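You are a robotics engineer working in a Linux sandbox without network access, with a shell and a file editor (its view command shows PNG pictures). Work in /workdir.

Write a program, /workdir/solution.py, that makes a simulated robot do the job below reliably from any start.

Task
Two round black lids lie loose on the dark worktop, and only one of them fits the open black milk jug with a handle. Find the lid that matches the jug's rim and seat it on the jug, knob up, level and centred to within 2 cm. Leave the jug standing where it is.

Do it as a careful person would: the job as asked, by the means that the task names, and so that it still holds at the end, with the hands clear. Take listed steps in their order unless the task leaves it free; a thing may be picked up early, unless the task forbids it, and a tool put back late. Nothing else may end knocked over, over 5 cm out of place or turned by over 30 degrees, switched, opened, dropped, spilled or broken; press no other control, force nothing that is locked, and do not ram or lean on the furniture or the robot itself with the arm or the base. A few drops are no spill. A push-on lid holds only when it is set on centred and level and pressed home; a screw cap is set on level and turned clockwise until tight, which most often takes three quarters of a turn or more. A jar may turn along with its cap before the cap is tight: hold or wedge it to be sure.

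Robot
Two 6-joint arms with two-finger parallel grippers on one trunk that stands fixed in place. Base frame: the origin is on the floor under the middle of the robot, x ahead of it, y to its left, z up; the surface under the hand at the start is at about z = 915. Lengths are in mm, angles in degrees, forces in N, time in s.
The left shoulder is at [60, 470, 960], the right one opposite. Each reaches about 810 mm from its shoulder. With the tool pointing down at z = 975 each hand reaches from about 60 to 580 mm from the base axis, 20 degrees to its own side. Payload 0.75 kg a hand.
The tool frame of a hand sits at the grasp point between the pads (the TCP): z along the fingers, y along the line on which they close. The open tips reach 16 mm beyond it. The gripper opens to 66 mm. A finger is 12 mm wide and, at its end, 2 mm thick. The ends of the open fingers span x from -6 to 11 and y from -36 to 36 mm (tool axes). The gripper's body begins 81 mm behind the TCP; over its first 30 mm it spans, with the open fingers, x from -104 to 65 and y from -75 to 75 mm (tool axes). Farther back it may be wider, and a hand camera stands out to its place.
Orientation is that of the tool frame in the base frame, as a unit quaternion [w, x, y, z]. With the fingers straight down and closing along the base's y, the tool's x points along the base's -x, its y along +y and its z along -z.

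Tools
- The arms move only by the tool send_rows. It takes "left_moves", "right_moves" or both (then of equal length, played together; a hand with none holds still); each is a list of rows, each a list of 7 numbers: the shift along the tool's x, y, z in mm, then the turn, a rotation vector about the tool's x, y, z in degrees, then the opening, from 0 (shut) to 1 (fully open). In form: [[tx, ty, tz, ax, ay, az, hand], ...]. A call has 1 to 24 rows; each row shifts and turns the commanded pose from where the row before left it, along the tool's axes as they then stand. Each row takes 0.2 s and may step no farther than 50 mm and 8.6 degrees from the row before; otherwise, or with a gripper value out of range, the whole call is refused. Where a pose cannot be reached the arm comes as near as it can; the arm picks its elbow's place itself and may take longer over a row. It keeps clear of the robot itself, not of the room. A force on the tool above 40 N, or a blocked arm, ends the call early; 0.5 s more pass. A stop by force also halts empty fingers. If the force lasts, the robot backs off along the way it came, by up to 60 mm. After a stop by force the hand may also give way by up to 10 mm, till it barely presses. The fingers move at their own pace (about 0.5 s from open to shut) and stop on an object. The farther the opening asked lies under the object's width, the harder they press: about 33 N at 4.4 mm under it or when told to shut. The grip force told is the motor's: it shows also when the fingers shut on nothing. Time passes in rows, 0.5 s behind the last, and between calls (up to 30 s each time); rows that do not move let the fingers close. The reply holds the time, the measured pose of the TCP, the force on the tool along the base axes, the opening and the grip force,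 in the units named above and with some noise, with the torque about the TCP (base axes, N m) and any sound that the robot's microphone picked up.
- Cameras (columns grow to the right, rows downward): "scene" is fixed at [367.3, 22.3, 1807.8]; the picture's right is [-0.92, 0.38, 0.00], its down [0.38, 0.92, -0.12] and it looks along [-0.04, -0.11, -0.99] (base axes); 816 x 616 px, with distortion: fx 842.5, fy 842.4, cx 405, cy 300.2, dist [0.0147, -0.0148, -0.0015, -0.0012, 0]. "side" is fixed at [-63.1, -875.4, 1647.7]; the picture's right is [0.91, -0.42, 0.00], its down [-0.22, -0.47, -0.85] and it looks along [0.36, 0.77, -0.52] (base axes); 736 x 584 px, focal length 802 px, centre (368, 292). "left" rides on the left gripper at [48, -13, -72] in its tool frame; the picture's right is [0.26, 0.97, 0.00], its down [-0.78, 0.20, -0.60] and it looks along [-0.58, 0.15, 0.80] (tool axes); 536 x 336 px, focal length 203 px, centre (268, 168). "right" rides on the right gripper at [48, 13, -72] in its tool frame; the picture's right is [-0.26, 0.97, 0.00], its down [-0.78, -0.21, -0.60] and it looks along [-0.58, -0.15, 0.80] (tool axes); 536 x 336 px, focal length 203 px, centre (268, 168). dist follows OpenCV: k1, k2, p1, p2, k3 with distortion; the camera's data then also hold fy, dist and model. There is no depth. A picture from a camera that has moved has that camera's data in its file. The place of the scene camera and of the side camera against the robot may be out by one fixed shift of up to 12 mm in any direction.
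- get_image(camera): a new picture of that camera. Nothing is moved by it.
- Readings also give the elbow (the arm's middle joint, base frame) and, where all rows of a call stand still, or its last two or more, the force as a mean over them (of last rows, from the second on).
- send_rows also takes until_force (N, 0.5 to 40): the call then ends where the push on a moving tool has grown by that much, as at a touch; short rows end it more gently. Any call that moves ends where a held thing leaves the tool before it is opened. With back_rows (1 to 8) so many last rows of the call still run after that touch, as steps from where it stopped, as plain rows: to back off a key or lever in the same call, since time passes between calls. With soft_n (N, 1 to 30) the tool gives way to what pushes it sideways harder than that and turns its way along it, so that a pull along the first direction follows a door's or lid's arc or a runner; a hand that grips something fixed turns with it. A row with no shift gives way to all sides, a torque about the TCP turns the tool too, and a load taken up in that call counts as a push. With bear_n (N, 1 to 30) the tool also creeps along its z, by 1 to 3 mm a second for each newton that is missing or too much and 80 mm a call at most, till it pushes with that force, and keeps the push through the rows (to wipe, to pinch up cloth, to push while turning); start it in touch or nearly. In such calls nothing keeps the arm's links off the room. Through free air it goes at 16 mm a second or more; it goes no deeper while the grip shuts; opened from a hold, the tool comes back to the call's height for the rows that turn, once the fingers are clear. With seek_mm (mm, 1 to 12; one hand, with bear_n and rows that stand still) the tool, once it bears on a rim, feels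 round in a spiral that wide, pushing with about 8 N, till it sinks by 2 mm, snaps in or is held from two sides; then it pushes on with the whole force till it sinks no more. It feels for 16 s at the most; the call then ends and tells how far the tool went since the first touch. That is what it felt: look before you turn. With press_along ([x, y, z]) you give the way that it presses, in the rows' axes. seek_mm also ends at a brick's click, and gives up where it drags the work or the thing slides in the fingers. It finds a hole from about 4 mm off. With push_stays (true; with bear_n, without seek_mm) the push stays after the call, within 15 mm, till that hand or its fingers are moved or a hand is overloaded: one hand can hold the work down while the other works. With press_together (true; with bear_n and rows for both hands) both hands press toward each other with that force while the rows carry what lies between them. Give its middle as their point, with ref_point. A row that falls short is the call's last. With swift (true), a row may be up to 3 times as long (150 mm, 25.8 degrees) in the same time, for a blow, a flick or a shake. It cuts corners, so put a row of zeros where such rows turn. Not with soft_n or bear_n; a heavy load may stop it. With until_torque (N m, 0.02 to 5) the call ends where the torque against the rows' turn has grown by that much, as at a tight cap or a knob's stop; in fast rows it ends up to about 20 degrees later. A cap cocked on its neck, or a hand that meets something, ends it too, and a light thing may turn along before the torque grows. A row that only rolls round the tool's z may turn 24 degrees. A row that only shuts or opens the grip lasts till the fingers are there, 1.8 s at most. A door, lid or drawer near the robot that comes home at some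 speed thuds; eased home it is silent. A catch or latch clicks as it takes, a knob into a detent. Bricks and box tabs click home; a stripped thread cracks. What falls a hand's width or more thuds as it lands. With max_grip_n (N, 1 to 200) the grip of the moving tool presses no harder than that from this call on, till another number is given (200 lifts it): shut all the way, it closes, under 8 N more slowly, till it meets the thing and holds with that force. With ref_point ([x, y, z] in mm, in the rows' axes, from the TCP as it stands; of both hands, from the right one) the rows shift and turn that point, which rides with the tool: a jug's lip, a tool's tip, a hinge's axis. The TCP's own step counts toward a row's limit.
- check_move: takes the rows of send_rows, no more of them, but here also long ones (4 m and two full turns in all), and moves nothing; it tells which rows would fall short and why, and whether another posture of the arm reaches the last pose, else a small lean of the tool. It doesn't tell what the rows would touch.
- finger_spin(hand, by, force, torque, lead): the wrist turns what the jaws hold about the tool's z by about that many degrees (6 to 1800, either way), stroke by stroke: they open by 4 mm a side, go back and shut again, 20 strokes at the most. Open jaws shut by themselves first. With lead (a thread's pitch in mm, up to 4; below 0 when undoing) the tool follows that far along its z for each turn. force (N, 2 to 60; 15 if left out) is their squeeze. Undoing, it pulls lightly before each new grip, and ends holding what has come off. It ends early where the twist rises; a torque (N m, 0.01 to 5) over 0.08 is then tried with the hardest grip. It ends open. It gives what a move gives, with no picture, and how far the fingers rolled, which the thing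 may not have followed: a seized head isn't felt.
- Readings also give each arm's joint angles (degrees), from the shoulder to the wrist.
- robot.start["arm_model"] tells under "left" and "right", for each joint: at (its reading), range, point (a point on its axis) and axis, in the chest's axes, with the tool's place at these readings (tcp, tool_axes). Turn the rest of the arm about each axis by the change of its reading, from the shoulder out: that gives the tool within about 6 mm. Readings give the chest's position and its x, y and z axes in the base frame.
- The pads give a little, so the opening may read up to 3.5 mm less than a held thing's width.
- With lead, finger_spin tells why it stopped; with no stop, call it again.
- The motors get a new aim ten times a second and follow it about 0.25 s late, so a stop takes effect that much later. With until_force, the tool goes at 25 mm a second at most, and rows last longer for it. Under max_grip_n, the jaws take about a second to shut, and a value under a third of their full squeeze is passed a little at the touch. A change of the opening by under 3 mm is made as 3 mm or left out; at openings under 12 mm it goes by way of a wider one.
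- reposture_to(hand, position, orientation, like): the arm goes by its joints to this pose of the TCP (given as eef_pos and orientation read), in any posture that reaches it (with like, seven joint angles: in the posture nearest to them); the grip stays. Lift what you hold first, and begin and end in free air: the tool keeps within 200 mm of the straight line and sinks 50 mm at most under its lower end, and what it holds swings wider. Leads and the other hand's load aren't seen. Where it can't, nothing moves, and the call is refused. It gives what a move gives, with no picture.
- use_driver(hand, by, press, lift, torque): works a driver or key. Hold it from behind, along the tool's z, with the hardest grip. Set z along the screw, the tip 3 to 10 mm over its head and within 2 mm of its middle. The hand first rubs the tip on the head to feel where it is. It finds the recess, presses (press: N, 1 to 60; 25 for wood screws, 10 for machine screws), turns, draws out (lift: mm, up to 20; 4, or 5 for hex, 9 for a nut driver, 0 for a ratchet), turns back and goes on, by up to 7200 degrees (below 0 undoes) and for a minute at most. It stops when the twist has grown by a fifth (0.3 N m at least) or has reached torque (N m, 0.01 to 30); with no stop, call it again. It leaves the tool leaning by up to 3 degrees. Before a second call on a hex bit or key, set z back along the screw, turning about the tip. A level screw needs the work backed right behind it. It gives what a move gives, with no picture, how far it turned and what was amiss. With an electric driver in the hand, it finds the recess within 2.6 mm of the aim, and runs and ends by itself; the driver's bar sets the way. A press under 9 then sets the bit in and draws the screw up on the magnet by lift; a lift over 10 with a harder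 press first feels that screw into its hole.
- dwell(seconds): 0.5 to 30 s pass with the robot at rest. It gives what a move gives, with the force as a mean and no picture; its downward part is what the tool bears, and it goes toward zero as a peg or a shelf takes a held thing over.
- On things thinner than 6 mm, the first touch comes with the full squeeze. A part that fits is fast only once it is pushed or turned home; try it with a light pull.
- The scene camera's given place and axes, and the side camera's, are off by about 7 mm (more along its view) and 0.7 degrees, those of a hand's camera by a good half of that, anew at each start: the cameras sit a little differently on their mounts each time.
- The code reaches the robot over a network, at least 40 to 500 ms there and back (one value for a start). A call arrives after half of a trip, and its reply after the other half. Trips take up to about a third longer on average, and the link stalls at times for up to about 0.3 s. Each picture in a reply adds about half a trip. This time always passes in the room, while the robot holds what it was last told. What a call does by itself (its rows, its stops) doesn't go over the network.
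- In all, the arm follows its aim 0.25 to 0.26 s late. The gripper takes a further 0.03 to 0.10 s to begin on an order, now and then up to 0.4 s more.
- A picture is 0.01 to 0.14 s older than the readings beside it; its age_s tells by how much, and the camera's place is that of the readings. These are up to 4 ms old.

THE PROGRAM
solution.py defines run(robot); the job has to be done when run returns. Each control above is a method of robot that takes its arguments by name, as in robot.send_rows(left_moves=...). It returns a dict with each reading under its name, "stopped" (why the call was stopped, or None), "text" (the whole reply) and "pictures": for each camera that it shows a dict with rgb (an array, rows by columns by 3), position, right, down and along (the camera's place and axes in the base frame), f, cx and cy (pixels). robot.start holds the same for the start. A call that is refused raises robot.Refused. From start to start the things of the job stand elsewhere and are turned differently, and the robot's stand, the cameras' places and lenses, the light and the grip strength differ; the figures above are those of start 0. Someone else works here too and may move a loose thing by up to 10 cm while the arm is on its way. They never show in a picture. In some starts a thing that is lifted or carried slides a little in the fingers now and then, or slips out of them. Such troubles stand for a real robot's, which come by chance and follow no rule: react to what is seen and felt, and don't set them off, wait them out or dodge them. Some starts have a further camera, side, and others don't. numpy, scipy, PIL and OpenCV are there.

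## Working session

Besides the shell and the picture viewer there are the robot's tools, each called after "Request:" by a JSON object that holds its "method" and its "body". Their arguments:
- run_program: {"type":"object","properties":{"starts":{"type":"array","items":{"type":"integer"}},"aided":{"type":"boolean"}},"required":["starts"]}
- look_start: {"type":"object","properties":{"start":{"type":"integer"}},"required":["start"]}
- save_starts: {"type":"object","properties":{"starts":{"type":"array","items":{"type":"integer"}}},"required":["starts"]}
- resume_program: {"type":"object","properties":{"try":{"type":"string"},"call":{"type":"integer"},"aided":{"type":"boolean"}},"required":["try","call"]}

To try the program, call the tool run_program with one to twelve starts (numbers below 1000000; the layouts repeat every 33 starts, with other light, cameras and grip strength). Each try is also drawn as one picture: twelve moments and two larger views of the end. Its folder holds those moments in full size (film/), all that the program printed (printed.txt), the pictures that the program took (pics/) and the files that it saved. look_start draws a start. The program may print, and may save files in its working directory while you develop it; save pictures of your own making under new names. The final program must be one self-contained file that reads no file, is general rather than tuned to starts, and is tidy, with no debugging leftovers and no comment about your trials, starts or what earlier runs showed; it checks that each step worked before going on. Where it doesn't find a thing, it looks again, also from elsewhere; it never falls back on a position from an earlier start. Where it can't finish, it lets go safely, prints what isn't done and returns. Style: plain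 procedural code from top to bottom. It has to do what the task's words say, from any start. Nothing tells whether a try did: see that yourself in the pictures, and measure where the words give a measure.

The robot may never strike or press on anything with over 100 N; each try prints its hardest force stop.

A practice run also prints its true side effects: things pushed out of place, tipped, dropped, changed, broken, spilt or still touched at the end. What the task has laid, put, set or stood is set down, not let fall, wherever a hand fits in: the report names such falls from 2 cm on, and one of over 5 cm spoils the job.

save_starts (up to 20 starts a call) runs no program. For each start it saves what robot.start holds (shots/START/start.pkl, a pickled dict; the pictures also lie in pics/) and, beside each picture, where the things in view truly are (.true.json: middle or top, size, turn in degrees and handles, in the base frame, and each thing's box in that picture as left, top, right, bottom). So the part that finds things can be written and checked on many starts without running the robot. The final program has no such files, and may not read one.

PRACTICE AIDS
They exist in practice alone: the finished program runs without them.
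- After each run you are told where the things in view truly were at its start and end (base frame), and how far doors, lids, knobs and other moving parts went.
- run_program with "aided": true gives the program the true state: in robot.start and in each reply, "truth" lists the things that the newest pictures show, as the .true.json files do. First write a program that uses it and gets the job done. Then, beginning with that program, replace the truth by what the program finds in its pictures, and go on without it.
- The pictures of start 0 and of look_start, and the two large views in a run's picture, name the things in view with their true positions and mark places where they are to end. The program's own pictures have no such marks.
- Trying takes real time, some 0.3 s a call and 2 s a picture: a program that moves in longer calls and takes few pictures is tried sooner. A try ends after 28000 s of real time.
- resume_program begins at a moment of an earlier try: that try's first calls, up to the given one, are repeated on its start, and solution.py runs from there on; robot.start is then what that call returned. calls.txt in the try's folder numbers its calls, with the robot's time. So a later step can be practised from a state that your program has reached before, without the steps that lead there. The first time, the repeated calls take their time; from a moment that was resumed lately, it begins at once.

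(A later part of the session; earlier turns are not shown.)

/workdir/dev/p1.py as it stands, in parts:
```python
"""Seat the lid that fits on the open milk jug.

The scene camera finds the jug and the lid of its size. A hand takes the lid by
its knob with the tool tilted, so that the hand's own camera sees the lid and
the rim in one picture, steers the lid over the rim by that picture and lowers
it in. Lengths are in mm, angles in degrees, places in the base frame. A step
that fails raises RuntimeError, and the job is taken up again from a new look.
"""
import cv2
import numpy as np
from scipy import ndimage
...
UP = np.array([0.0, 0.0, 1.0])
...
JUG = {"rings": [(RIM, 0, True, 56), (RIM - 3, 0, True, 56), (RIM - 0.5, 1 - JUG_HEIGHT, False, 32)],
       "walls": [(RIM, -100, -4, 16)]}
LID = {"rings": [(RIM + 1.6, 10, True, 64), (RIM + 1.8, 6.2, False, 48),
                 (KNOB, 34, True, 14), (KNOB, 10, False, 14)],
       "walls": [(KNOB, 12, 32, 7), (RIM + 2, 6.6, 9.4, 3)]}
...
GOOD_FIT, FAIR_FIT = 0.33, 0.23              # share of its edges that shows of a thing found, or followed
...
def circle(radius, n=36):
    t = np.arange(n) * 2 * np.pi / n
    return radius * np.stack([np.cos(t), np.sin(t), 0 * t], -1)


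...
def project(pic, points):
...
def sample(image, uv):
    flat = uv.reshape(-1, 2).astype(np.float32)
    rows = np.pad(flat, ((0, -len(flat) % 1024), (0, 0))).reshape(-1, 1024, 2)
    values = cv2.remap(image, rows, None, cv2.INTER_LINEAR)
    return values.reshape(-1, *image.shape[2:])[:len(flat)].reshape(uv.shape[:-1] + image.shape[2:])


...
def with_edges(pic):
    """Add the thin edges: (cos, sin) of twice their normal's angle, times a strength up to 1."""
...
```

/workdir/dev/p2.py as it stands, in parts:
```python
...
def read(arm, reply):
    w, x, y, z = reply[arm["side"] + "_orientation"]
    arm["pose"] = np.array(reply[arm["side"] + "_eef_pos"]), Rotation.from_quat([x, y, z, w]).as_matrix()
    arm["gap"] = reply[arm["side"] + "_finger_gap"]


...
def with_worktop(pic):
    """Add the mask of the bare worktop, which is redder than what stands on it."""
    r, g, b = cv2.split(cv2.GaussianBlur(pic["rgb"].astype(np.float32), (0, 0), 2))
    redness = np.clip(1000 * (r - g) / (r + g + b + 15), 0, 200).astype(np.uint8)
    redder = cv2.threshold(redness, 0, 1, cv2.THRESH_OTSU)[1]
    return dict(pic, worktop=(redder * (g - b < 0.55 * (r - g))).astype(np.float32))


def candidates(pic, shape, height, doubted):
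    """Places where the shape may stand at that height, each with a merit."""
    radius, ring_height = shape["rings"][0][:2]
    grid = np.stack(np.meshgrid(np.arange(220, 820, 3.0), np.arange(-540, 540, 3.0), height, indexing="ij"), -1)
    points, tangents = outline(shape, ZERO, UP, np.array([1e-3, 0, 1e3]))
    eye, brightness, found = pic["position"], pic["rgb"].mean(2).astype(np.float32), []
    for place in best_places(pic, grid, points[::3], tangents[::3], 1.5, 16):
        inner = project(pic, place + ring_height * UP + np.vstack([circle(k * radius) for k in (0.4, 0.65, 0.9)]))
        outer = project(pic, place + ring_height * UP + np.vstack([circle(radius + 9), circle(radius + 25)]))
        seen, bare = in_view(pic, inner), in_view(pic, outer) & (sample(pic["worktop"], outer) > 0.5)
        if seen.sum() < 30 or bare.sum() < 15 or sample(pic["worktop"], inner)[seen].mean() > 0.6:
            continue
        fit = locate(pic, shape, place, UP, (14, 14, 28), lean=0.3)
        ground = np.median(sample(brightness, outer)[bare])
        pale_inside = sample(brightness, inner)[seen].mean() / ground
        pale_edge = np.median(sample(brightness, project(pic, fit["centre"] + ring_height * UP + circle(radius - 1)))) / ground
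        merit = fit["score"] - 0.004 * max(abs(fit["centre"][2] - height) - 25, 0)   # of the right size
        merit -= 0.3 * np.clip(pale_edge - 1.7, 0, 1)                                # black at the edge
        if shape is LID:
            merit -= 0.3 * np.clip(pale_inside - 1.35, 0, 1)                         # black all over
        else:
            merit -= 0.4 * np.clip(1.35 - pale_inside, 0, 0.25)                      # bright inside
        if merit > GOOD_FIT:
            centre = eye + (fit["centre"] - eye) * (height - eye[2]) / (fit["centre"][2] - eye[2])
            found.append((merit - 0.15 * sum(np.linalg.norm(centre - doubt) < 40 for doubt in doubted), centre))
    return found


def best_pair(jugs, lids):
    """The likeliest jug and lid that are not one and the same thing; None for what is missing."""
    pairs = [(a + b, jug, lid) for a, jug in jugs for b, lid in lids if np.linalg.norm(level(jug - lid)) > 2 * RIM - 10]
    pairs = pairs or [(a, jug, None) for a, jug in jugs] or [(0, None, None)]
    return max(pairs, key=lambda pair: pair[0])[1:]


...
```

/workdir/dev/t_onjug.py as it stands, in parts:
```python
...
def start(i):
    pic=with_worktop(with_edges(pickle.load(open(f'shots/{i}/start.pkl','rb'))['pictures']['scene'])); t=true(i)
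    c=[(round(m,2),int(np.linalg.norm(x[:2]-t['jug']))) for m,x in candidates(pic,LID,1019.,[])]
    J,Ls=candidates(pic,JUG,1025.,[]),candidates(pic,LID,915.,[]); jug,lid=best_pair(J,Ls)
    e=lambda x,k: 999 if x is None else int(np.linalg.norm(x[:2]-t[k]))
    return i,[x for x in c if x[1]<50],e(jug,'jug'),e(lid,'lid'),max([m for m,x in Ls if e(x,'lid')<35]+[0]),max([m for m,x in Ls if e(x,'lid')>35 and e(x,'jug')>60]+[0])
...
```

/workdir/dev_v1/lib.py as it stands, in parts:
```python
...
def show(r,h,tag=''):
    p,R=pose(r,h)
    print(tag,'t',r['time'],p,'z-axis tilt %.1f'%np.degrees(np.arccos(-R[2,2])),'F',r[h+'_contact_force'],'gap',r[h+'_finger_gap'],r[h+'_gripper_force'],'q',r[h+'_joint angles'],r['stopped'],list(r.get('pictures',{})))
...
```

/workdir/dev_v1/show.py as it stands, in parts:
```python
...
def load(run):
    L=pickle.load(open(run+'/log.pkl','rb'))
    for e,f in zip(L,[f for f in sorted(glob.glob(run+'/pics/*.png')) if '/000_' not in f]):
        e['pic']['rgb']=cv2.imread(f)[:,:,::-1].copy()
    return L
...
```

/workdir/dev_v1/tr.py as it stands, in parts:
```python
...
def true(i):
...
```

```bash
cd /workdir; cat dev/t_hs3.py; echo ------; cat dev/t_surv2.py; echo -----; cat dev/lib.py; echo ----; cat dev/hook.py; echo; cat dev/force_blind.py; ls shots | wc -l; ls runs | tail -30
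```

```text
exec(open('/workdir/dev/show.py').read().split("if __name__")[0]); src=open('/workdir/dev/p2.py').read()
np.set_printoptions(precision=1, suppress=True, linewidth=200)
old='outline(shape, ZERO, UP, np.array([1e-3, 0, 1e3]))'
V={'now':src,
   'eye':src.replace(old,'outline(shape, ZERO, UP, -1e3 * pic["along"])'),
   'eye+lean':src.replace(old,'outline(shape, ZERO, UP, -1e3 * pic["along"])').replace('lean=0.3','lean=2.0'),
   'lean':src.replace('lean=0.3','lean=2.0')}
for name,s in V.items():
    exec(s); print(name)
    for run,k in (('024_start89',6),('024_start88',5),('024_start92',1),('024_start93',1)):
        row=[]
        for e in [e for e in load('runs/'+run) if e['cam']!='scene'][:k]:
            pic=with_worktop(with_edges(e['pic'])); t=e['truth'].get('frother jug')
            c=candidates(pic,JUG,1025.,[])
            good=[m for m,p in c if t and np.linalg.norm(p[:2]-t['centre'][:2])<75]; bad=[m for m,p in c if not(t and np.linalg.norm(p[:2]-t['centre'][:2])<75)]
            row.append(f"{max(good,default=0):.2f}/{max(bad,default=0):.2f}")
        print('  ',run,*row)
------
import sys,pickle,numpy as np; sys.path.insert(0,'dev')
from tr import true
R=pickle.load(open('/tmp/surv.pkl','rb'))
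for k,name in((1,'lid'),(2,'jug')):
    T=[];F=[]
    for r in R:
        t=true(r[0]); c=[f for f in r[k] if np.linalg.norm(f['c'][:2]-t[name])<30]
        if not c: print('miss',name,r[0]); continue
        b=max(c,key=lambda f:f['s']); T.append([b['s'],b['dz'],b['mi'],b['mo'],b['lin']])
        for f in r[k]:
            if np.linalg.norm(f['c'][:2]-t[name])>=30 and f['mi']<.5 and f['mo']>.25 and f['s']>.25:
                o='jug' if name=='lid' else 'lid'
                F.append((r[0],f['c'][:2].round(),round(f['s'],2),round(b['s'],2),round(f['dz']),round(float(f['mi']),2),round(float(f['mo']),2),round(float(f['lin']),2),round(np.linalg.norm(f['c'][:2]-t[o]))))
    print(name,np.percentile(T,[0,5,50,95,100],axis=0).round(2))
    print(len(F))
    for f in F:
        if f[2]>f[3]-.08: print(*f)
-----
import numpy as np, pickle, json
from scipy.spatial.transform import Rotation as Rot
np.set_printoptions(precision=1,suppress=True,linewidth=200)
SH={'left':np.array([60,470,960.]),'right':np.array([60,-470,960.])}
def pose(r,h):
    w,x,y,z=r[h+'_orientation']
    return np.array(r[h+'_eef_pos'],float),Rot.from_quat([x,y,z,w]).as_matrix()
def toolR(az,t,roll=0):
    return (Rot.from_euler('z',az,degrees=True)*Rot.from_euler('y',180-t,degrees=True)*Rot.from_euler('z',roll,degrees=True)).as_matrix()
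def azim(h,p): 
    d=np.array(p[:2])-SH[h][:2]; return np.degrees(np.arctan2(d[1],d[0]))
def rows_to(p0,R0,p1,R1,g,step=30,ang=7):
    rv=Rot.from_matrix(R0.T@R1).as_rotvec(degrees=True)
    n=int(max(1,np.ceil(np.linalg.norm(p1-p0)/step),np.ceil(np.linalg.norm(rv)/ang)))
    rows=[];R=R0
    for k in range(n):
        rows.append([*map(float,R.T@(p1-p0)/n),*map(float,rv/n),float(g)])
        R=R@Rot.from_rotvec(rv/n,degrees=True).as_matrix()
    return rows
class S: pass
def show(r,h,tag=''):
    p,R=pose(r,h)
    print(tag,'t',r['time'],p,'z-axis tilt %.1f'%np.degrees(np.arccos(-R[2,2])),'F',r[h+'_contact_force'],'gap',r[h+'_finger_gap'],r[h+'_gripper_force'],'q',r[h+'_joint angles'],r['stopped'],list(r.get('pictures',{})))
def move(robot,h,p1,R1,g,step=30,ang=7,tag='',**kw):
    p0,R0=pose(S.r,h)
    p1=np.array(p1,float)
    rows=rows_to(p0,R0,p1,R1,g,step,ang)
    for k in range(0,len(rows),24):
        S.r=robot.send_rows(**{h+'_moves':rows[k:k+24]},**kw)
        if S.r['stopped']: break
    p,R=pose(S.r,h)
    show(S.r,h,tag); print('     err',p-p1,Rot.from_matrix(R@R1.T).as_rotvec(degrees=True))
    return S.r
def truth(r,name):
    for t in r.get('truth',[]) if isinstance(r.get('truth'),list) else r['truth']['things']:
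        if t['name']==name: return t
----


# ======== development hook (not part of the final program)
import pickle as _pk, time as _tm
np.set_printoptions(precision=1, suppress=True, linewidth=200)
_X = []
_L, _T, _OUT, _N, _S = [], {}, [], [0], [0]
def _say(*a, loud=False):
    t = ' '.join(str(x) for x in a); _OUT.append(t)
    if loud: print(t)
def _tl():
    l = _T.get('frother lid'); j = _T.get('frother jug')
    s = ''
    if l: s += f"lid {l['centre']} tilt {l.get('tilt')}"
    if j:
        a = np.radians(j['yaw']); s += f" jug {np.array(j['centre'][:2]) - 21 * np.array([np.cos(a), np.sin(a)])} z {j['centre'][2]} tilt {j.get('tilt')}"
    return s
class _R:
    def __init__(s, r): s.r = r; s.start = r.start; s.Refused = r.Refused
    def get_image(s, **k):
        o = s.r.get_image(**k); _N[0] += 1
        _T.clear(); _T.update({t['name']: t for t in o.get('truth', [])})
        _L.append(dict(cam=k['camera'], n=_N[0], truth=dict(_T), fits=[], pic={a: b for a, b in o['pictures'][k['camera']].items() if a != 'rgb'}))
        return o
    def send_rows(s, **k):
        o = s.r.send_rows(**k); _N[0] += 1; s.t = o['time']
        h = 'left' if 'left_moves' in k else 'right'; f = np.linalg.norm(o[h + '_contact_force'])
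        _OUT.append(f"      #{_N[0]} t{o['time']} {h} {len(k[h + '_moves'])} {o[h + '_eef_pos']} gap {o[h + '_finger_gap']} F {o[h + '_contact_force']} q {o[h + '_joint angles']}")
        _X.append((_N[0], k, {a: b for a, b in o.items() if a not in ('pictures', 'truth')}))
        for l in o['text'].split('\n'):
            if not l.startswith(('time', 'left', 'right', 'chest', 'stops so far', 'stopped in row')): _say('TEXT', _N[0], l[:200], loud=True)
        if o['stopped']: _say('STOPPED', _N[0], h, o['stopped'][8:15], o['stopped'][28:75], 'el', o[h + '_joint angles'][3] - 11.3, loud='force' not in o['stopped'] or o[h + '_joint angles'][3] > 64); _S[0] += 1
        return o
def _wrap(name, after):
    f = globals()[name]
    def g(*a, **k):
        n = _N[0]; r = f(*a, **k); after(r, n, *a, **k); return r
    globals()[name] = g
def _loc(r, n, pic, shape, c, ax, span, *a, **k):
    if _L and 'worktop' not in pic and shape is not FINGERS:
        _L[-1]['fits'].append(('LID' if shape is LID else 'JUG', r)); _L[-1]['pic']['position'] = pic['position']
        _say('   fit', _N[0], 'LID' if shape is LID else 'JUG', r['centre'], 'd', r['centre'] - c, 'ax', np.degrees(r['axis'][:2]), f"{r['score']:.2f}", _tl())
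_wrap('locate', _loc)
def _gl(r, n, arm, *a):
    _OUT[-1] += ' lag ' + str(posture_of(arm['side'], *arm['aim']) - posture_of(arm['side'], *arm['pose']))
_wrap('glide', _gl)
def _pk2(r, n, arm):
    d = arm['pose'][0] - arm['aim'][0]
    if np.linalg.norm(d) > 12: _say('PARK OFFSET', _N[0], d, loud=True)
_wrap('park', _pk2)
_wrap('settle', lambda r, n, arm, p, R, tol, *a: _say('  settle', _N[0] - n, 'calls', f'tol {tol:.1f}', arm['pose'][0] - p, 'bias', arm['bias'].round(2)))
_wrap('survey', lambda r, n, rob, arms, w: _say('survey', _N[0], w['jug'], w['lid'], w['on_jug'], _tl()))
_wrap('take_up_arm', lambda r, n, *a: _say('mount', r['mount_error']))
_wrap('gauge', lambda r, n, arm, w: _say('gauged', arm['side'], arm['offset'], rotvec(arm['tilt'])))
def _pl(r, n, w, arms):
    arm = r['arm']
    def d(x, R): return f"az {np.degrees(np.arctan2(R[1,2],R[0,2])):.0f} el {posture_of(arm['side'],grasp_point(x+arm['offset'],R),R)[2]:.0f}"
    _say('plan', arm['side'], f"t {180-angle_between((arm['tilt'].T@r['pick_R'])[:,2],UP):.0f} cost {r['cost']:.1f}", 'RELAY' if r['relay'] else '', d(w['lid'], r['pick_R']), '->', d(r['target'], r['put_R']), loud=arm['gauged'] or w['on_jug'])
_wrap('make_plan', _pl)
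_wrap('grip_knob', lambda r, n, arm, *a: _say('picked', _N[0], 'gap', arm['gap'], 'held', arm['held'][0]))
def _hl(r, n, arm, pic):
    _L[-1]['fits'].append(('LID', r)); _L[-1]['pic']['position'] = pic['position']
    _say('   fit', _N[0], 'LID', r['centre'], 'ax', np.degrees(r['axis'][:2]), f"{r['score']:.2f}", _tl())
    _say('   held', arm['held'][0], f"slid {(arm['held'][0]-arm['gripped'][0])@arm['gripped'][1]:.1f} swung {angle_between(arm['held'][1],arm['gripped'][1]):.1f}")
_wrap('see_held_lid', _hl)
def _sr(r, n, arm, *a):
    _S.append(r); _say('sighted', _N[0] - n, 'calls', r['centre'], f"{r['score']:.2f}")
_wrap('sight_rim', _sr)
def _lu(r, n, arm, *a):
    lid, rim = r[:2]; h = (lid['centre'] - rim['centre']) @ rim['axis']
    _say('lined up', _N[0] - n, 'calls h', round(h, 1), 'miss', (lid['centre'] + h * descent(arm['side'], lid['centre'], rim) - rim['centre'])[:2], 'tilt', round(angle_between(lid['axis'], rim['axis']), 1), f"{lid['score']:.2f} {rim['score']:.2f} slid {(arm['held'][0]-arm['gripped'][0])@arm['gripped'][1]:.0f}", 'vs sighted', rim['centre'] - _S[-1]['centre'], f"{_S[-1]['score']:.2f}", loud=True)
_wrap('line_up', _lu)
def _pd(r, n, lid, rim):
    l = _T.get('frother lid'); _say('depth', _N[0], round(r, 1), 'tilt', round(angle_between(lid['axis'], rim['axis']), 1), l and (l['centre'][2], l['tilt']), loud=True)
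_wrap('plug_depth', _pd)
_run = run
def run(robot):
    r = _R(robot)
    try: _run(r)
    finally:
        print('time', r.t, 'calls', _N[0], 'pics', len(_L), 'stops', _S[0])
        open('log.txt', 'w').write('\n'.join(_OUT)); _pk.dump(_L, open('log.pkl', 'wb')); _pk.dump(_X, open('rows.pkl', 'wb'))


# ---- forced path: the scene camera finds no lid (odd x) or nothing at all before the lid is at the jug
_cand = candidates
def candidates(pic, shape, height, doubted):
    scene = pic["rgb"].shape[1] > 700
    r = _cand(pic, shape, height, doubted)
    if not scene: _say('hand cands', 'LID' if shape is LID else 'JUG', [(float(round(m, 2)), c.round().tolist()) for m, c in r], loud=True)
    if scene and shape is LID and height == WORKTOP: return []
    if scene and shape is JUG and len(_S) < 2: return []
    return r

_survey = survey
def survey(*a):
    _X.append(0)
    if sum(x == 0 for x in _X if isinstance(x, int)) > 4: raise RuntimeError("x")
    return _survey(*a)
80
018_start48
018_start49
019_start50
019_start57
019_start58
019_start59
019_start60
019_start62
019_start63
019_start64
019_start65
020_start83
020_start84
020_start85
021_start83
021_start84
021_start85
021_start86
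021_start87
022_start83
022_start84
022_start85
023_start88
023_start89
023_start90
023_start91
024_start88
024_start89
024_start92
024_start93
```

```bash
cd /workdir; cat dev/tr.py; cat dev/show.py; cat dev/t_s3.py; ls shots | tr '\n' ' '
```

```text
import json,glob,numpy as np
def true(i):
    T={}
    for f in glob.glob(f'/workdir/shots/{i%33}/pics/*.true.json')+glob.glob(f'/workdir/shots/{i%33+33}/pics/*.true.json'):
        for t in json.load(open(f))['things']: T[t['name']]=t
    j=T['frother jug']; a=np.radians(j['yaw'])
    jug=np.array(j['centre'][:2])-21*np.array([np.cos(a),np.sin(a)])
    sh=None
    for n,p in (('used mug',(473,291)),('blender lid',(410,-360)),('capsule lid',(578,-200)),('dishwasher rinse button',(298,310))):
        if n in T: sh=np.array(T[n]['centre'][:2])-p
    return dict(lid=np.array(T['frother lid']['centre'][:2]),jug=jug,yaw=j['yaw'],shift=sh,big=sh+(410,-360))
import sys,pickle,glob
exec(open('/workdir/dev/p1.py').read())
def load(run):
    L=pickle.load(open(run+'/log.pkl','rb'))
    for e,f in zip(L,[f for f in sorted(glob.glob(run+'/pics/*.png')) if '/000_' not in f]):
        e['pic']['rgb']=cv2.imread(f)[:,:,::-1].copy()
    return L
def draw(pic,fits,k=1):
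    im=cv2.resize((255*(pic['rgb'][:,:,::-1]/255.)**.6).astype(np.uint8),None,fx=k,fy=k,interpolation=cv2.INTER_CUBIC)
    for shape,f in fits:
        rel,_=outline(globals()[shape],f['centre'],f['axis'],pic['position'])
        for u,v in (project(pic,f['centre']+rel)+.5)*k-.5:
            if abs(u)<5000 and abs(v)<5000: cv2.circle(im,(int(u*16),int(v*16)),16,(0,255,0) if shape=='LID' else (0,200,255),-1,cv2.LINE_AA,4)
    return im
if __name__=='__main__':
    k=float(sys.argv[1]); ims=[]
    for a in sys.argv[2:]:
        run,ns=a.split(':'); L=load('runs/'+run)
        for e in L:
            if ns=='all' or str(e['n']) in ns.split(','):
                best={}
                for s,f in e['fits']:
                    if s not in best or f['score']>best[s]['score']: best[s]=f
                im=draw(e['pic'],best.items(),k); im=cv2.resize(im,(int(536*k),int(336*k)),interpolation=cv2.INTER_AREA)
                cv2.putText(im,f"{run[4:]} #{e['n']} "+' '.join(f"{s} {f['score']:.2f}" for s,f in best.items()),(5,18),0,.55,(0,255,255),2); ims.append(im)
    c=max(1,int(3.3/k))
    while len(ims)%c: ims.append(ims[0]*0)
    cv2.imwrite('/tmp/a.png',np.vstack([np.hstack(ims[j:j+c]) for j in range(0,len(ims),c)]))
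import sys; sys.path.insert(0,'dev')
from t_surv import *
def draw(pic,fits,k=2):
    im=cv2.resize((255*(pic['rgb'][:,:,::-1]/255.)**.6).astype(np.uint8),None,fx=k,fy=k,interpolation=cv2.INTER_CUBIC)
    for shape,f,col in fits:
        rel,_=outline(shape,f['centre'],f['axis'],pic['position'])
        for u,v in (project(pic,f['centre']+rel)+.5)*k-.5:
            if abs(u)<5000 and abs(v)<5000: cv2.circle(im,(int(u*16),int(v*16)),16,col,-1,cv2.LINE_AA,4)
    return im
if __name__=='__main__':
  R={r[0]:r for r in pickle.load(open('/tmp/surv.pkl','rb'))}
  ims=[]
  for i,name in((0,'jug'),(13,'jug'),(43,'jug'),(40,'lid'),(9,'lid'),(75,'lid')):
    s=pickle.load(open(f'shots/{i}/start.pkl','rb')); pic=with_edges(s['pictures']['scene']); t=true(i)
    sh,z=(JUG,1025) if name=='jug' else (LID,915)
    c=max([f for f in R[i][2 if name=='jug' else 1] if np.linalg.norm(f['c'][:2]-t[name])<30],key=lambda f:f['s'])
    f=refine(pic,sh,c['c'],UP,lean=.3,lift=15.); g=locate(pic,sh,c['c'],UP,(12,12,12),lean=.3); print(i,c['s'],f['score'],g['score'],g['centre'],t[name])
    u,v=project(pic,c['c'])*3; M=np.array([[1,0,250-u],[0,1,250-v]])
    ims.append(cv2.warpAffine(draw(pic,[(sh,f,(0,255,0))],3),M,(500,500)))
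  cv2.imwrite('/tmp/a.png',np.vstack([np.hstack(ims[:3]),np.hstack(ims[3:])]))
0 1 10 11 12 13 14 15 16 17 18 19 2 20 21 22 23 24 25 26 27 28 29 3 30 31 32 33 34 35 36 37 38 39 4 40 41 42 43 44 45 47 49 5 50 51 52 53 54 55 56 58 59 6 60 61 62 63 64 65 66 67 68 69 7 70 71 72 73 74 75 76 77 78 79 8 80 81 82 9 
```

```bash
cd /workdir; cat > dev/t_gate.py <<'E'
import sys; sys.path.insert(0,'dev')
from tr import true
exec(open('/workdir/dev/show.py').read().split("if __name__")[0]); src=open('/workdir/dev/p2.py').read()
import os
np.set_printoptions(precision=1, suppress=True, linewidth=200)
g=sys.argv[1]
exec(src.replace('bare.sum() < 15','bare.sum() < '+g))
bad=0;M=[]
for i in sorted(int(x) for x in os.listdir('shots')):
    s=pickle.load(open(f'shots/{i}/start.pkl','rb')); pic=with_worktop(with_edges(s['pictures']['scene'])); t=true(i)
    J=candidates(pic,JUG,1025.,[]); L=candidates(pic,LID,915.,[])
    j,l=best_pair(J,L)
    ej=None if j is None else np.linalg.norm(j[:2]-t['jug']); el=None if l is None else np.linalg.norm(l[:2]-t['lid'])
    gj=max([m for m,c in J if np.linalg.norm(c[:2]-t['jug'])<35],default=0); bj=max([m for m,c in J if np.linalg.norm(c[:2]-t['jug'])>=35],default=0)
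    gl=max([m for m,c in L if np.linalg.norm(c[:2]-t['lid'])<35],default=0); bl=max([m for m,c in L if np.linalg.norm(c[:2]-t['lid'])>=35 and np.linalg.norm(c[:2]-t['jug'])>80],default=0)
    M.append([gj,bj,gl,bl])
    if ej is None or el is None or ej>35 or el>35 or gj-bj<.08 or gl-bl<.08: print(g,i,ej,el,f'{gj:.2f} {bj:.2f} {gl:.2f} {bl:.2f}')
np.set_printoptions(precision=2)
print(g,np.percentile(M,[0,5,50,95,100],axis=0))
for run,k in (('024_start89',6),('024_start88',5),('024_start92',1),('024_start93',1)):
    row=[]
    for e in [e for e in load('runs/'+run) if e['cam']!='scene'][:k]:
        pic=with_worktop(with_edges(e['pic'])); t=e['truth'].get('frother jug')
        c=candidates(pic,JUG,1025.,[])
        good=[m for m,p in c if t and np.linalg.norm(p[:2]-t['centre'][:2])<75]; bad=[m for m,p in c if not(t and np.linalg.norm(p[:2]-t['centre'][:2])<75)]
        row.append(f"{max(good,default=0):.2f}/{max(bad,default=0):.2f}")
    print('  ',g,run,*row)
E
export OMP_NUM_THREADS=1; (time python3 dev/t_gate.py 15 > /tmp/g15.txt 2>&1) & python3 dev/t_gate.py 4 > /tmp/g4.txt 2>&1; wait; cat /tmp/g15.txt /tmp/g4.txt
```

```text
15 5 12.793995270298247 15.673675880156893 0.53 0.45 0.60 0.39
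15 40 7.498353039354625 None 0.58 0.00 0.00 0.00
15 43 27.552037166326283 25.99988764971987 0.44 0.44 0.60 0.00
15 [[0.37 0.   0.   0.  ]
 [0.44 0.   0.45 0.  ]
 [0.51 0.   0.61 0.  ]
 [0.58 0.36 0.67 0.02]
 [0.66 0.45 0.69 0.48]]
   15 024_start89 0.00/0.00 0.00/0.00 0.00/0.33 0.00/0.00 0.00/0.00 0.00/0.00
   15 024_start88 0.36/0.00 0.46/0.00 0.38/0.00 0.40/0.00 0.38/0.00
   15 024_start92 0.45/0.00
   15 024_start93 0.42/0.00
4 5 12.793995270298247 15.673675880156893 0.53 0.45 0.60 0.39
4 40 7.498353039354625 None 0.58 0.00 0.00 0.00
4 43 27.552037166326283 25.99988764971987 0.44 0.44 0.60 0.00
4 [[0.37 0.   0.   0.  ]
 [0.44 0.   0.45 0.  ]
 [0.51 0.   0.61 0.  ]
 [0.58 0.36 0.67 0.02]
 [0.66 0.45 0.69 0.48]]
   4 024_start89 0.35/0.00 0.35/0.00 0.00/0.33 0.34/0.00 0.41/0.00 0.50/0.00
   4 024_start88 0.36/0.00 0.46/0.00 0.38/0.00 0.40/0.00 0.38/0.00
   4 024_start92 0.45/0.00
   4 024_start93 0.42/0.40
real	3m31.697s
user	3m8.977s
sys	0m17.031s
```

```bash
cd /workdir; python3 - <<'E'
p='dev/p2.py'; s=open(p).read()
s=s.replace("bare.sum() < 15","bare.sum() < 4")
old='''        if merit > GOOD_FIT:
            centre = eye + (fit["centre"] - eye) * (height - eye[2]) / (fit["centre"][2] - eye[2])
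            found.append((merit - 0.15 * sum(np.linalg.norm(centre - doubt) < 40 for doubt in doubted), centre))
'''
new='''        centre = eye + (fit["centre"] - eye) * (height - eye[2]) / (fit["centre"][2] - eye[2])
        doubts = sum(np.linalg.norm(centre - doubt) < 40 for doubt in doubted)
        if merit > GOOD_FIT and doubts < 3:
            found.append((merit - 0.15 * doubts, centre))
'''
assert old in s; s=s.replace(old,new)
old='''    """Places where the shape may stand at that height, each with a merit."""'''
new='''    """Places where the shape may stand at that height, each with a merit.

    doubted holds the places at which a closer look did not find it.
    """'''
assert old in s; s=s.replace(old,new)
old='''        pale_edge = np.median(sample(brightness, project(pic, fit["centre"] + ring_height * UP + circle(radius - 1)))) / ground
'''
new='''        edge = project(pic, fit["centre"] + ring_height * UP + circle(radius - 1))
        pale_edge = np.median(sample(brightness, edge)) / ground
'''
assert old in s; s=s.replace(old,new)
open(p,'w').write(s)
p='dev/p1.py'; s=open(p).read()
old=s[:s.index('import cv2')]
new='''"""Seat the lid that fits on the open milk jug.

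The scene camera finds the jug and the lid of its size. A hand sights the rim
from near by, then takes the lid by its knob with the tool tilted, so that the
hand's own camera sees the lid and the rim in one picture. It steers the lid
over the rim by that picture, lowers it in and checks how deep it sits.
Lengths are in mm, angles in degrees, places in the base frame. A step that
fails raises RuntimeError, and the job is taken up again from a new look.
"""
'''
s=s.replace(old,new); open(p,'w').write(s)
E
sh dev/build.sh clean; awk 'length>120{print FILENAME": "FNR": "length}' solution.py
python3 - <<'E'
import ast,re
s=open('/workdir/solution.py').read(); t=ast.parse(s)
names=[n.name for n in t.body if isinstance(n,ast.FunctionDef)]
for n in t.body:
    if isinstance(n,ast.Assign):
        for x in ast.walk(n.targets[0]):
            if isinstance(x,ast.Name): names.append(x.id)
print([n for n in names if len(re.findall(r'\b'+n+r'\b',s))<2])
E
grep -n -i "truth\|open(\|start [0-9]\|debug" solution.py
```

```text
828 dev/final.py
['run']
```

Request:
{"method": "run_program", "body": {"starts": [100,101,102,103,104,105,106,107,108,109,110]}}

```text
start 100: the program ran to its end; ended at 108 s after 56 calls; force stops 0; side effects: none; picture: runs/025_start100/film.png
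truly, at the start (base frame, mm): frother lid middle [536.0, -66.0, 932.0], turned -95.0 degrees; frother jug middle [446.0, 122.0, 970.0], turned -60.0 degrees; frother whisk middle [436.0, 140.0, 929.0], turned to 0.0 degrees (shut 0.0, open 360.0); used mug middle [473.0, 291.0, 961.0], turned 40.0 degrees; capsule lid middle [578.0, -200.0, 1147.0], turned to -0.0 degrees (shut 0.0, open 100.0); blender lid middle [410.0, -360.0, 934.0], turned 0.0 degrees; frother button middle [623.0, 55.0, 935.0], slid to -0.0 (shut 0.0, open 2.0); capsule coffee machine middle [658.0, -200.0, 1027.0], turned -90.0 degrees; used plate middle [520.0, 500.0, 927.0], turned 40.0 degrees
truly, at the end (base frame, mm): frother lid middle [436.0, 143.0, 1036.0], turned -32.0 degrees; frother jug middle [445.0, 123.0, 970.0], turned -61.0 degrees; blender lid middle [410.0, -360.0, 934.0], turned 0.0 degrees; used mug middle [473.0, 291.0, 961.0], turned 40.0 degrees
truly, parts that move: frother whisk turns from 0 (shut) to 360 (open) degrees: 0 at the start, 0 to 0 on the way, -0 at the end; capsule lid turns from 0 (shut) to 100 (open) degrees: -0 at the start, -0 to -0 on the way, -0 at the end; frother button slides from 0 (shut) to 2 (open) mm: -0 at the start, -0 to -0 on the way, -0 at the end
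The lid is seated on the jug.

start 101: the program ran to its end; ended at 85 s after 48 calls; force stops 0; side effects: none; picture: runs/025_start101/film.png
truly, at the start (base frame, mm): frother lid middle [437.0, -220.0, 932.0], turned 78.0 degrees; frother jug middle [572.0, -41.0, 970.0], turned 141.0 degrees; blender lid middle [510.0, -360.0, 934.0], turned 0.0 degrees; dishwasher wash button middle [398.0, 360.0, 830.0], slid to -0.0 (shut 0.0, open 2.0); dishwasher rinse button middle [398.0, 310.0, 830.0], slid to -0.0 (shut 0.0, open 2.0); used mug middle [573.0, 291.0, 961.0], turned 40.0 degrees; used plate middle [620.0, 500.0, 927.0], turned 40.0 degrees; capsule lid middle [678.0, -200.0, 1147.0], turned to -0.0 degrees (shut 0.0, open 100.0); frother whisk middle [588.0, -54.0, 929.0], turned to 0.0 degrees (shut 0.0, open 360.0)
truly, at the end (base frame, mm): frother lid middle [589.0, -53.0, 1036.0], turned 67.0 degrees; frother jug middle [572.0, -41.0, 970.0], turned 141.0 degrees; blender lid middle [510.0, -360.0, 934.0], turned 0.0 degrees; dishwasher wash button middle [398.0, 360.0, 830.0], slid to -0.0 (shut 0.0, open 2.0); dishwasher rinse button middle [398.0, 310.0, 830.0], slid to -0.0 (shut 0.0, open 2.0)
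truly, parts that move: dishwasher wash button slides from 0 (shut) to 2 (open) mm: -0 at the start, -0 to -0 on the way, -0 at the end; dishwasher rinse button slides from 0 (shut) to 2 (open) mm: -0 at the start, -0 to -0 on the way, -0 at the end; capsule lid turns from 0 (shut) to 100 (open) degrees: -0 at the start, -0 to -0 on the way, -0 at the end; frother whisk turns from 0 (shut) to 360 (open) degrees: 0 at the start, 0 to 0 on the way, -0 at the end; short coffee button slides from 0 (shut) to 2 (open) mm: -0 at the start, -0 to -0 on the way, -0 at the end; long coffee button slides from 0 (shut) to 2 (open) mm: -0 at the start, -0 to -0 on the way, -0 at the end; frother button slides from 0 (shut) to 2 (open) mm: -0 at the start, -0 to -0 on the way, -0 at the end; pot cupboard right door turns from 0 (shut) to 88 (open) degrees: 0 at the start, 0 to 0 on the way, 0 at the end
The lid is seated on the jug.

start 102: the program ran to its end; ended at 125 s after 77 calls; force stops 0; side effects: none; picture: runs/025_start102/film.png
truly, at the start (base frame, mm): frother lid middle [483.0, -35.0, 932.0], turned 10.0 degrees; frother jug middle [503.0, 147.0, 970.0], turned 87.0 degrees; frother whisk middle [502.0, 126.0, 929.0], turned to 0.0 degrees (shut 0.0, open 360.0); dishwasher rinse button middle [448.0, 360.0, 830.0], slid to -0.0 (shut 0.0, open 2.0); used mug middle [623.0, 341.0, 961.0], turned 40.0 degrees; blender lid middle [560.0, -310.0, 934.0], turned 0.0 degrees
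truly, at the end (base frame, mm): frother lid middle [503.0, 125.0, 1036.0], turned 27.0 degrees; frother jug middle [503.0, 147.0, 970.0], turned 87.0 degrees
truly, parts that move: frother whisk turns from 0 (shut) to 360 (open) degrees: 0 at the start, 0 to 0 on the way, -0 at the end; dishwasher rinse button slides from 0 (shut) to 2 (open) mm: -0 at the start, -0 to -0 on the way, -0 at the end; capsule lid turns from 0 (shut) to 100 (open) degrees: -0 at the start, -0 to -0 on the way, -0 at the end; frother button slides from 0 (shut) to 2 (open) mm: -0 at the start, -0 to -0 on the way, -0 at the end
Looking again, as the lid is not where it was seen.
The lid is seated on the jug.

start 103: the program ran to its end; ended at 112 s after 69 calls; force stops 0; side effects: none; picture: runs/025_start103/film.png
truly, at the start (base frame, mm): frother lid middle [549.0, -215.0, 932.0], turned 39.0 degrees; frother jug middle [548.0, 27.0, 970.0], turned 30.0 degrees; frother whisk middle [530.0, 16.0, 929.0], turned to 0.0 degrees (shut 0.0, open 360.0); blender lid middle [560.0, -410.0, 934.0], turned 0.0 degrees; dishwasher rinse button middle [448.0, 260.0, 830.0], slid to -0.0 (shut 0.0, open 2.0); capsule lid middle [728.0, -250.0, 1147.0], turned to -0.0 degrees (shut 0.0, open 100.0); used plate middle [670.0, 450.0, 927.0], turned 40.0 degrees; used mug middle [623.0, 241.0, 961.0], turned 40.0 degrees
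truly, at the end (base frame, mm): frother lid middle [531.0, 15.0, 1036.0], turned 104.0 degrees; frother jug middle [548.0, 27.0, 970.0], turned 30.0 degrees
truly, parts that move: frother whisk turns from 0 (shut) to 360 (open) degrees: 0 at the start, 0 to 0 on the way, -0 at the end; dishwasher rinse button slides from 0 (shut) to 2 (open) mm: -0 at the start, -0 to -0 on the way, -0 at the end; capsule lid turns from 0 (shut) to 100 (open) degrees: -0 at the start, -0 to -0 on the way, -0 at the end; frother button slides from 0 (shut) to 2 (open) mm: -0 at the start, -0 to -0 on the way, -0 at the end
The lid is seated on the jug.

start 104: the program ran to its end; ended at 191 s after 112 calls; force stops 0; side effects: none; picture: runs/025_start104/film.png
truly, at the start (base frame, mm): frother lid middle [518.0, -177.0, 932.0], turned 15.0 degrees; frother jug middle [524.0, 71.0, 970.0], turned -135.0 degrees; dishwasher wash button middle [448.0, 360.0, 830.0], slid to -0.0 (shut 0.0, open 2.0); dishwasher rinse button middle [448.0, 310.0, 830.0], slid to -0.0 (shut 0.0, open 2.0); used mug middle [623.0, 291.0, 961.0], turned 40.0 degrees; frother whisk middle [539.0, 86.0, 929.0], turned to 0.0 degrees (shut 0.0, open 360.0); used plate middle [670.0, 500.0, 927.0], turned 40.0 degrees
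truly, at the end (base frame, mm): frother lid middle [540.0, 87.0, 1036.0], turned 59.0 degrees; frother jug middle [524.0, 71.0, 970.0], turned -135.0 degrees
truly, parts that move: dishwasher wash button slides from 0 (shut) to 2 (open) mm: -0 at the start, -0 to -0 on the way, -0 at the end; dishwasher rinse button slides from 0 (shut) to 2 (open) mm: -0 at the start, -0 to -0 on the way, -0 at the end; frother whisk turns from 0 (shut) to 360 (open) degrees: 0 at the start, 0 to 0 on the way, 0 at the end; capsule lid turns from 0 (shut) to 100 (open) degrees: -0 at the start, -0 to -0 on the way, -0 at the end; short coffee button slides from 0 (shut) to 2 (open) mm: -0 at the start, -0 to -0 on the way, -0 at the end; long coffee button slides from 0 (shut) to 2 (open) mm: -0 at the start, -0 to -0 on the way, -0 at the end; frother button slides from 0 (shut) to 2 (open) mm: -0 at the start, -0 to -0 on the way, -0 at the end
Looking again, as the lid is not where it was seen.
Looking again, as the right arm was stopped in row 7 (right hand): the held thing left the tool; the commanded pose is now the measured one.
The lid is seated on the jug.

start 105: the program ran to its end; ended at 151 s after 75 calls; force stops 0; side effects: none; picture: runs/025_start105/film.png
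truly, at the start (base frame, mm): frother lid middle [550.0, -125.0, 932.0], turned -23.0 degrees; frother jug middle [595.0, 126.0, 970.0], turned -21.0 degrees; frother whisk middle [576.0, 134.0, 929.0], turned to 0.0 degrees (shut 0.0, open 360.0); fridge door middle [420.0, -977.0, 1223.0], turned to -0.0 degrees (shut 0.0, open 105.0)
truly, at the end (base frame, mm): frother lid middle [576.0, 134.0, 1036.0], turned 21.0 degrees; frother jug middle [595.0, 126.0, 970.0], turned -21.0 degrees
truly, parts that move: frother whisk turns from 0 (shut) to 360 (open) degrees: 0 at the start, 0 to 0 on the way, 0 at the end; fridge door turns from 0 (shut) to 105 (open) degrees: -0 at the start, -0 to -0 on the way, -0 at the end; capsule lid turns from 0 (shut) to 100 (open) degrees: -0 at the start, -0 to -0 on the way, -0 at the end; short coffee button slides from 0 (shut) to 2 (open) mm: -0 at the start, -0 to -0 on the way, -0 at the end; long coffee button slides from 0 (shut) to 2 (open) mm: -0 at the start, -0 to -0 on the way, -0 at the end; frother button slides from 0 (shut) to 2 (open) mm: -0 at the start, -0 to -0 on the way, -0 at the end; pot cupboard left door turns from 0 (shut) to 88 (open) degrees: 0 at the start, 0 to 0 on the way, 0 at the end
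The right hand set the lid down at [525. -50.], to be taken from there.
The lid is seated on the jug.

start 106: the program ran to its end; ended at 87 s after 59 calls; force stops 0; side effects: none; picture: runs/025_start106/film.png
truly, at the start (base frame, mm): frother lid middle [436.0, -136.0, 932.0], turned -68.0 degrees; frother jug middle [475.0, 81.0, 970.0], turned -92.0 degrees; frother whisk middle [476.0, 102.0, 929.0], turned to 0.0 degrees (shut 0.0, open 360.0); used mug middle [573.0, 291.0, 961.0], turned 40.0 degrees; dishwasher rinse button middle [398.0, 310.0, 830.0], slid to -0.0 (shut 0.0, open 2.0); blender lid middle [510.0, -360.0, 934.0], turned 0.0 degrees; capsule lid middle [678.0, -200.0, 1147.0], turned to -0.0 degrees (shut 0.0, open 100.0); dishwasher wash button middle [398.0, 360.0, 830.0], slid to -0.0 (shut 0.0, open 2.0)
truly, at the end (base frame, mm): frother lid middle [476.0, 102.0, 1036.0], turned -47.0 degrees; frother jug middle [475.0, 81.0, 970.0], turned -92.0 degrees; blender lid middle [510.0, -360.0, 934.0], turned 0.0 degrees; dishwasher rinse button middle [398.0, 310.0, 830.0], slid to -0.0 (shut 0.0, open 2.0)
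truly, parts that move: frother whisk turns from 0 (shut) to 360 (open) degrees: 0 at the start, 0 to 0 on the way, 0 at the end; dishwasher rinse button slides from 0 (shut) to 2 (open) mm: -0 at the start, -0 to -0 on the way, -0 at the end; capsule lid turns from 0 (shut) to 100 (open) degrees: -0 at the start, -0 to -0 on the way, -0 at the end; dishwasher wash button slides from 0 (shut) to 2 (open) mm: -0 at the start, -0 to -0 on the way, -0 at the end; frother button slides from 0 (shut) to 2 (open) mm: -0 at the start, -0 to -0 on the way, -0 at the end; pot cupboard left door turns from 0 (shut) to 88 (open) degrees: 0 at the start, 0 to 0 on the way, 0 at the end
The lid is seated on the jug.

start 107: the program ran to its end; ended at 90 s after 47 calls; force stops 0; side effects: none; picture: runs/025_start107/film.png
truly, at the start (base frame, mm): frother lid middle [486.0, -164.0, 932.0], turned 106.0 degrees; frother jug middle [509.0, -1.0, 970.0], turned -22.0 degrees; frother whisk middle [490.0, 7.0, 929.0], turned to 0.0 degrees (shut 0.0, open 360.0); used mug middle [573.0, 241.0, 961.0], turned 40.0 degrees; capsule lid middle [678.0, -250.0, 1147.0], turned to -0.0 degrees (shut 0.0, open 100.0); blender lid middle [510.0, -410.0, 934.0], turned 0.0 degrees; dishwasher rinse button middle [398.0, 260.0, 830.0], slid to -0.0 (shut 0.0, open 2.0)
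truly, at the end (base frame, mm): frother lid middle [490.0, 8.0, 1036.0], turned 126.0 degrees; frother jug middle [509.0, -1.0, 970.0], turned -22.0 degrees; blender lid middle [510.0, -410.0, 934.0], turned 0.0 degrees
truly, parts that move: frother whisk turns from 0 (shut) to 360 (open) degrees: 0 at the start, 0 to 0 on the way, -0 at the end; capsule lid turns from 0 (shut) to 100 (open) degrees: -0 at the start, -0 to -0 on the way, -0 at the end; dishwasher rinse button slides from 0 (shut) to 2 (open) mm: -0 at the start, -0 to -0 on the way, -0 at the end; short coffee button slides from 0 (shut) to 2 (open) mm: -0 at the start, -0 to -0 on the way, -0 at the end; frother button slides from 0 (shut) to 2 (open) mm: -0 at the start, -0 to -0 on the way, -0 at the end; long coffee button slides from 0 (shut) to 2 (open) mm: -0 at the start, -0 to -0 on the way, -0 at the end; pot cupboard left door turns from 0 (shut) to 88 (open) degrees: 0 at the start, 0 to 0 on the way, 0 at the end
The lid is seated on the jug.

start 108: the program ran to its end; ended at 92 s after 53 calls; force stops 1, the hardest at 40 N; side effects: none; picture: runs/025_start108/film.png
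truly, at the start (base frame, mm): frother lid middle [326.0, -147.0, 932.0], turned -178.0 degrees; frother jug middle [505.0, 60.0, 970.0], turned -155.0 degrees; capsule lid middle [578.0, -200.0, 1147.0], turned to -0.0 degrees (shut 0.0, open 100.0); used mug middle [473.0, 291.0, 961.0], turned 40.0 degrees; frother whisk middle [524.0, 69.0, 929.0], turned to 0.0 degrees (shut 0.0, open 360.0); blender lid middle [410.0, -360.0, 934.0], turned 0.0 degrees; frother button middle [623.0, 55.0, 935.0], slid to -0.0 (shut 0.0, open 2.0); short coffee button middle [680.0, -174.0, 1142.0], slid to -0.0 (shut 0.0, open 2.0); capsule coffee machine middle [658.0, -200.0, 1027.0], turned -90.0 degrees; long coffee button middle [680.0, -226.0, 1142.0], slid to -0.0 (shut 0.0, open 2.0)
truly, at the end (base frame, mm): frother lid middle [524.0, 71.0, 1036.0], turned 171.0 degrees; frother jug middle [505.0, 60.0, 970.0], turned -155.0 degrees; blender lid middle [410.0, -360.0, 934.0], turned 0.0 degrees; used mug middle [473.0, 291.0, 961.0], turned 40.0 degrees
truly, parts that move: capsule lid turns from 0 (shut) to 100 (open) degrees: -0 at the start, -0 to -0 on the way, -0 at the end; frother whisk turns from 0 (shut) to 360 (open) degrees: 0 at the start, 0 to 0 on the way, -0 at the end; frother button slides from 0 (shut) to 2 (open) mm: -0 at the start, -0 to -0 on the way, -0 at the end; short coffee button slides from 0 (shut) to 2 (open) mm: -0 at the start, -0 to -0 on the way, -0 at the end; long coffee button slides from 0 (shut) to 2 (open) mm: -0 at the start, -0 to -0 on the way, -0 at the end; dishwasher rinse button slides from 0 (shut) to 2 (open) mm: -0 at the start, -0 to -0 on the way, -0 at the end; pot cupboard left door turns from 0 (shut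) to 88 (open) degrees: 0 at the start, 0 to 0 on the way, 0 at the end
The lid is seated on the jug.

start 109: the program ran to its end; ended at 83 s after 44 calls; force stops 0; side effects: none; picture: runs/025_start109/film.png
truly, at the start (base frame, mm): frother lid middle [491.0, -134.0, 932.0], turned 133.0 degrees; frother jug middle [508.0, 132.0, 970.0], turned 94.0 degrees; frother whisk middle [509.0, 111.0, 929.0], turned to 0.0 degrees (shut 0.0, open 360.0); used mug middle [573.0, 291.0, 961.0], turned 40.0 degrees; dishwasher rinse button middle [398.0, 310.0, 830.0], slid to -0.0 (shut 0.0, open 2.0); blender lid middle [510.0, -360.0, 934.0], turned 0.0 degrees; capsule lid middle [678.0, -200.0, 1147.0], turned to -0.0 degrees (shut 0.0, open 100.0); dishwasher wash button middle [398.0, 360.0, 830.0], slid to -0.0 (shut 0.0, open 2.0)
truly, at the end (base frame, mm): frother lid middle [510.0, 109.0, 1036.0], turned 156.0 degrees; frother jug middle [507.0, 131.0, 970.0], turned 95.0 degrees; blender lid middle [510.0, -360.0, 934.0], turned 0.0 degrees
truly, parts that move: frother whisk turns from 0 (shut) to 360 (open) degrees: 0 at the start, 0 to 0 on the way, 0 at the end; dishwasher rinse button slides from 0 (shut) to 2 (open) mm: -0 at the start, -0 to -0 on the way, -0 at the end; capsule lid turns from 0 (shut) to 100 (open) degrees: -0 at the start, -0 to -0 on the way, -0 at the end; dishwasher wash button slides from 0 (shut) to 2 (open) mm: -0 at the start, -0 to -0 on the way, -0 at the end; frother button slides from 0 (shut) to 2 (open) mm: -0 at the start, -0 to -0 on the way, -0 at the end; short coffee button slides from 0 (shut) to 2 (open) mm: -0 at the start, -0 to -0 on the way, -0 at the end; long coffee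 button slides from 0 (shut) to 2 (open) mm: -0 at the start, -0 to -0 on the way, -0 at the end; pot cupboard left door turns from 0 (shut) to 88 (open) degrees: 0 at the start, 0 to 0 on the way, 0 at the end
The lid is seated on the jug.

start 110: the program ran to its end; ended at 79 s after 52 calls; force stops 0; side effects: none; picture: runs/025_start110/film.png
truly, at the start (base frame, mm): frother lid middle [456.0, -177.0, 932.0], turned -88.0 degrees; frother jug middle [473.0, 5.0, 970.0], turned -113.0 degrees; blender lid middle [510.0, -410.0, 934.0], turned 0.0 degrees; dishwasher wash button middle [398.0, 310.0, 830.0], slid to -0.0 (shut 0.0, open 2.0); frother whisk middle [481.0, 24.0, 929.0], turned to 0.0 degrees (shut 0.0, open 360.0); capsule lid middle [678.0, -250.0, 1147.0], turned to -0.0 degrees (shut 0.0, open 100.0); used plate middle [620.0, 450.0, 927.0], turned 40.0 degrees; dishwasher rinse button middle [398.0, 260.0, 830.0], slid to -0.0 (shut 0.0, open 2.0); used mug middle [573.0, 241.0, 961.0], turned 40.0 degrees
truly, at the end (base frame, mm): frother lid middle [482.0, 25.0, 1036.0], turned -58.0 degrees; frother jug middle [473.0, 5.0, 970.0], turned -113.0 degrees; blender lid middle [510.0, -410.0, 934.0], turned 0.0 degrees; dishwasher wash button middle [398.0, 310.0, 830.0], slid to -0.0 (shut 0.0, open 2.0)
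truly, parts that move: dishwasher wash button slides from 0 (shut) to 2 (open) mm: -0 at the start, -0 to -0 on the way, -0 at the end; frother whisk turns from 0 (shut) to 360 (open) degrees: 0 at the start, 0 to 0 on the way, 0 at the end; capsule lid turns from 0 (shut) to 100 (open) degrees: -0 at the start, -0 to -0 on the way, -0 at the end; dishwasher rinse button slides from 0 (shut) to 2 (open) mm: -0 at the start, -0 to -0 on the way, -0 at the end; frother button slides from 0 (shut) to 2 (open) mm: -0 at the start, -0 to -0 on the way, -0 at the end; pot cupboard left door turns from 0 (shut) to 88 (open) degrees: 0 at the start, 0 to 0 on the way, 0 at the end
The lid is seated on the jug.
```

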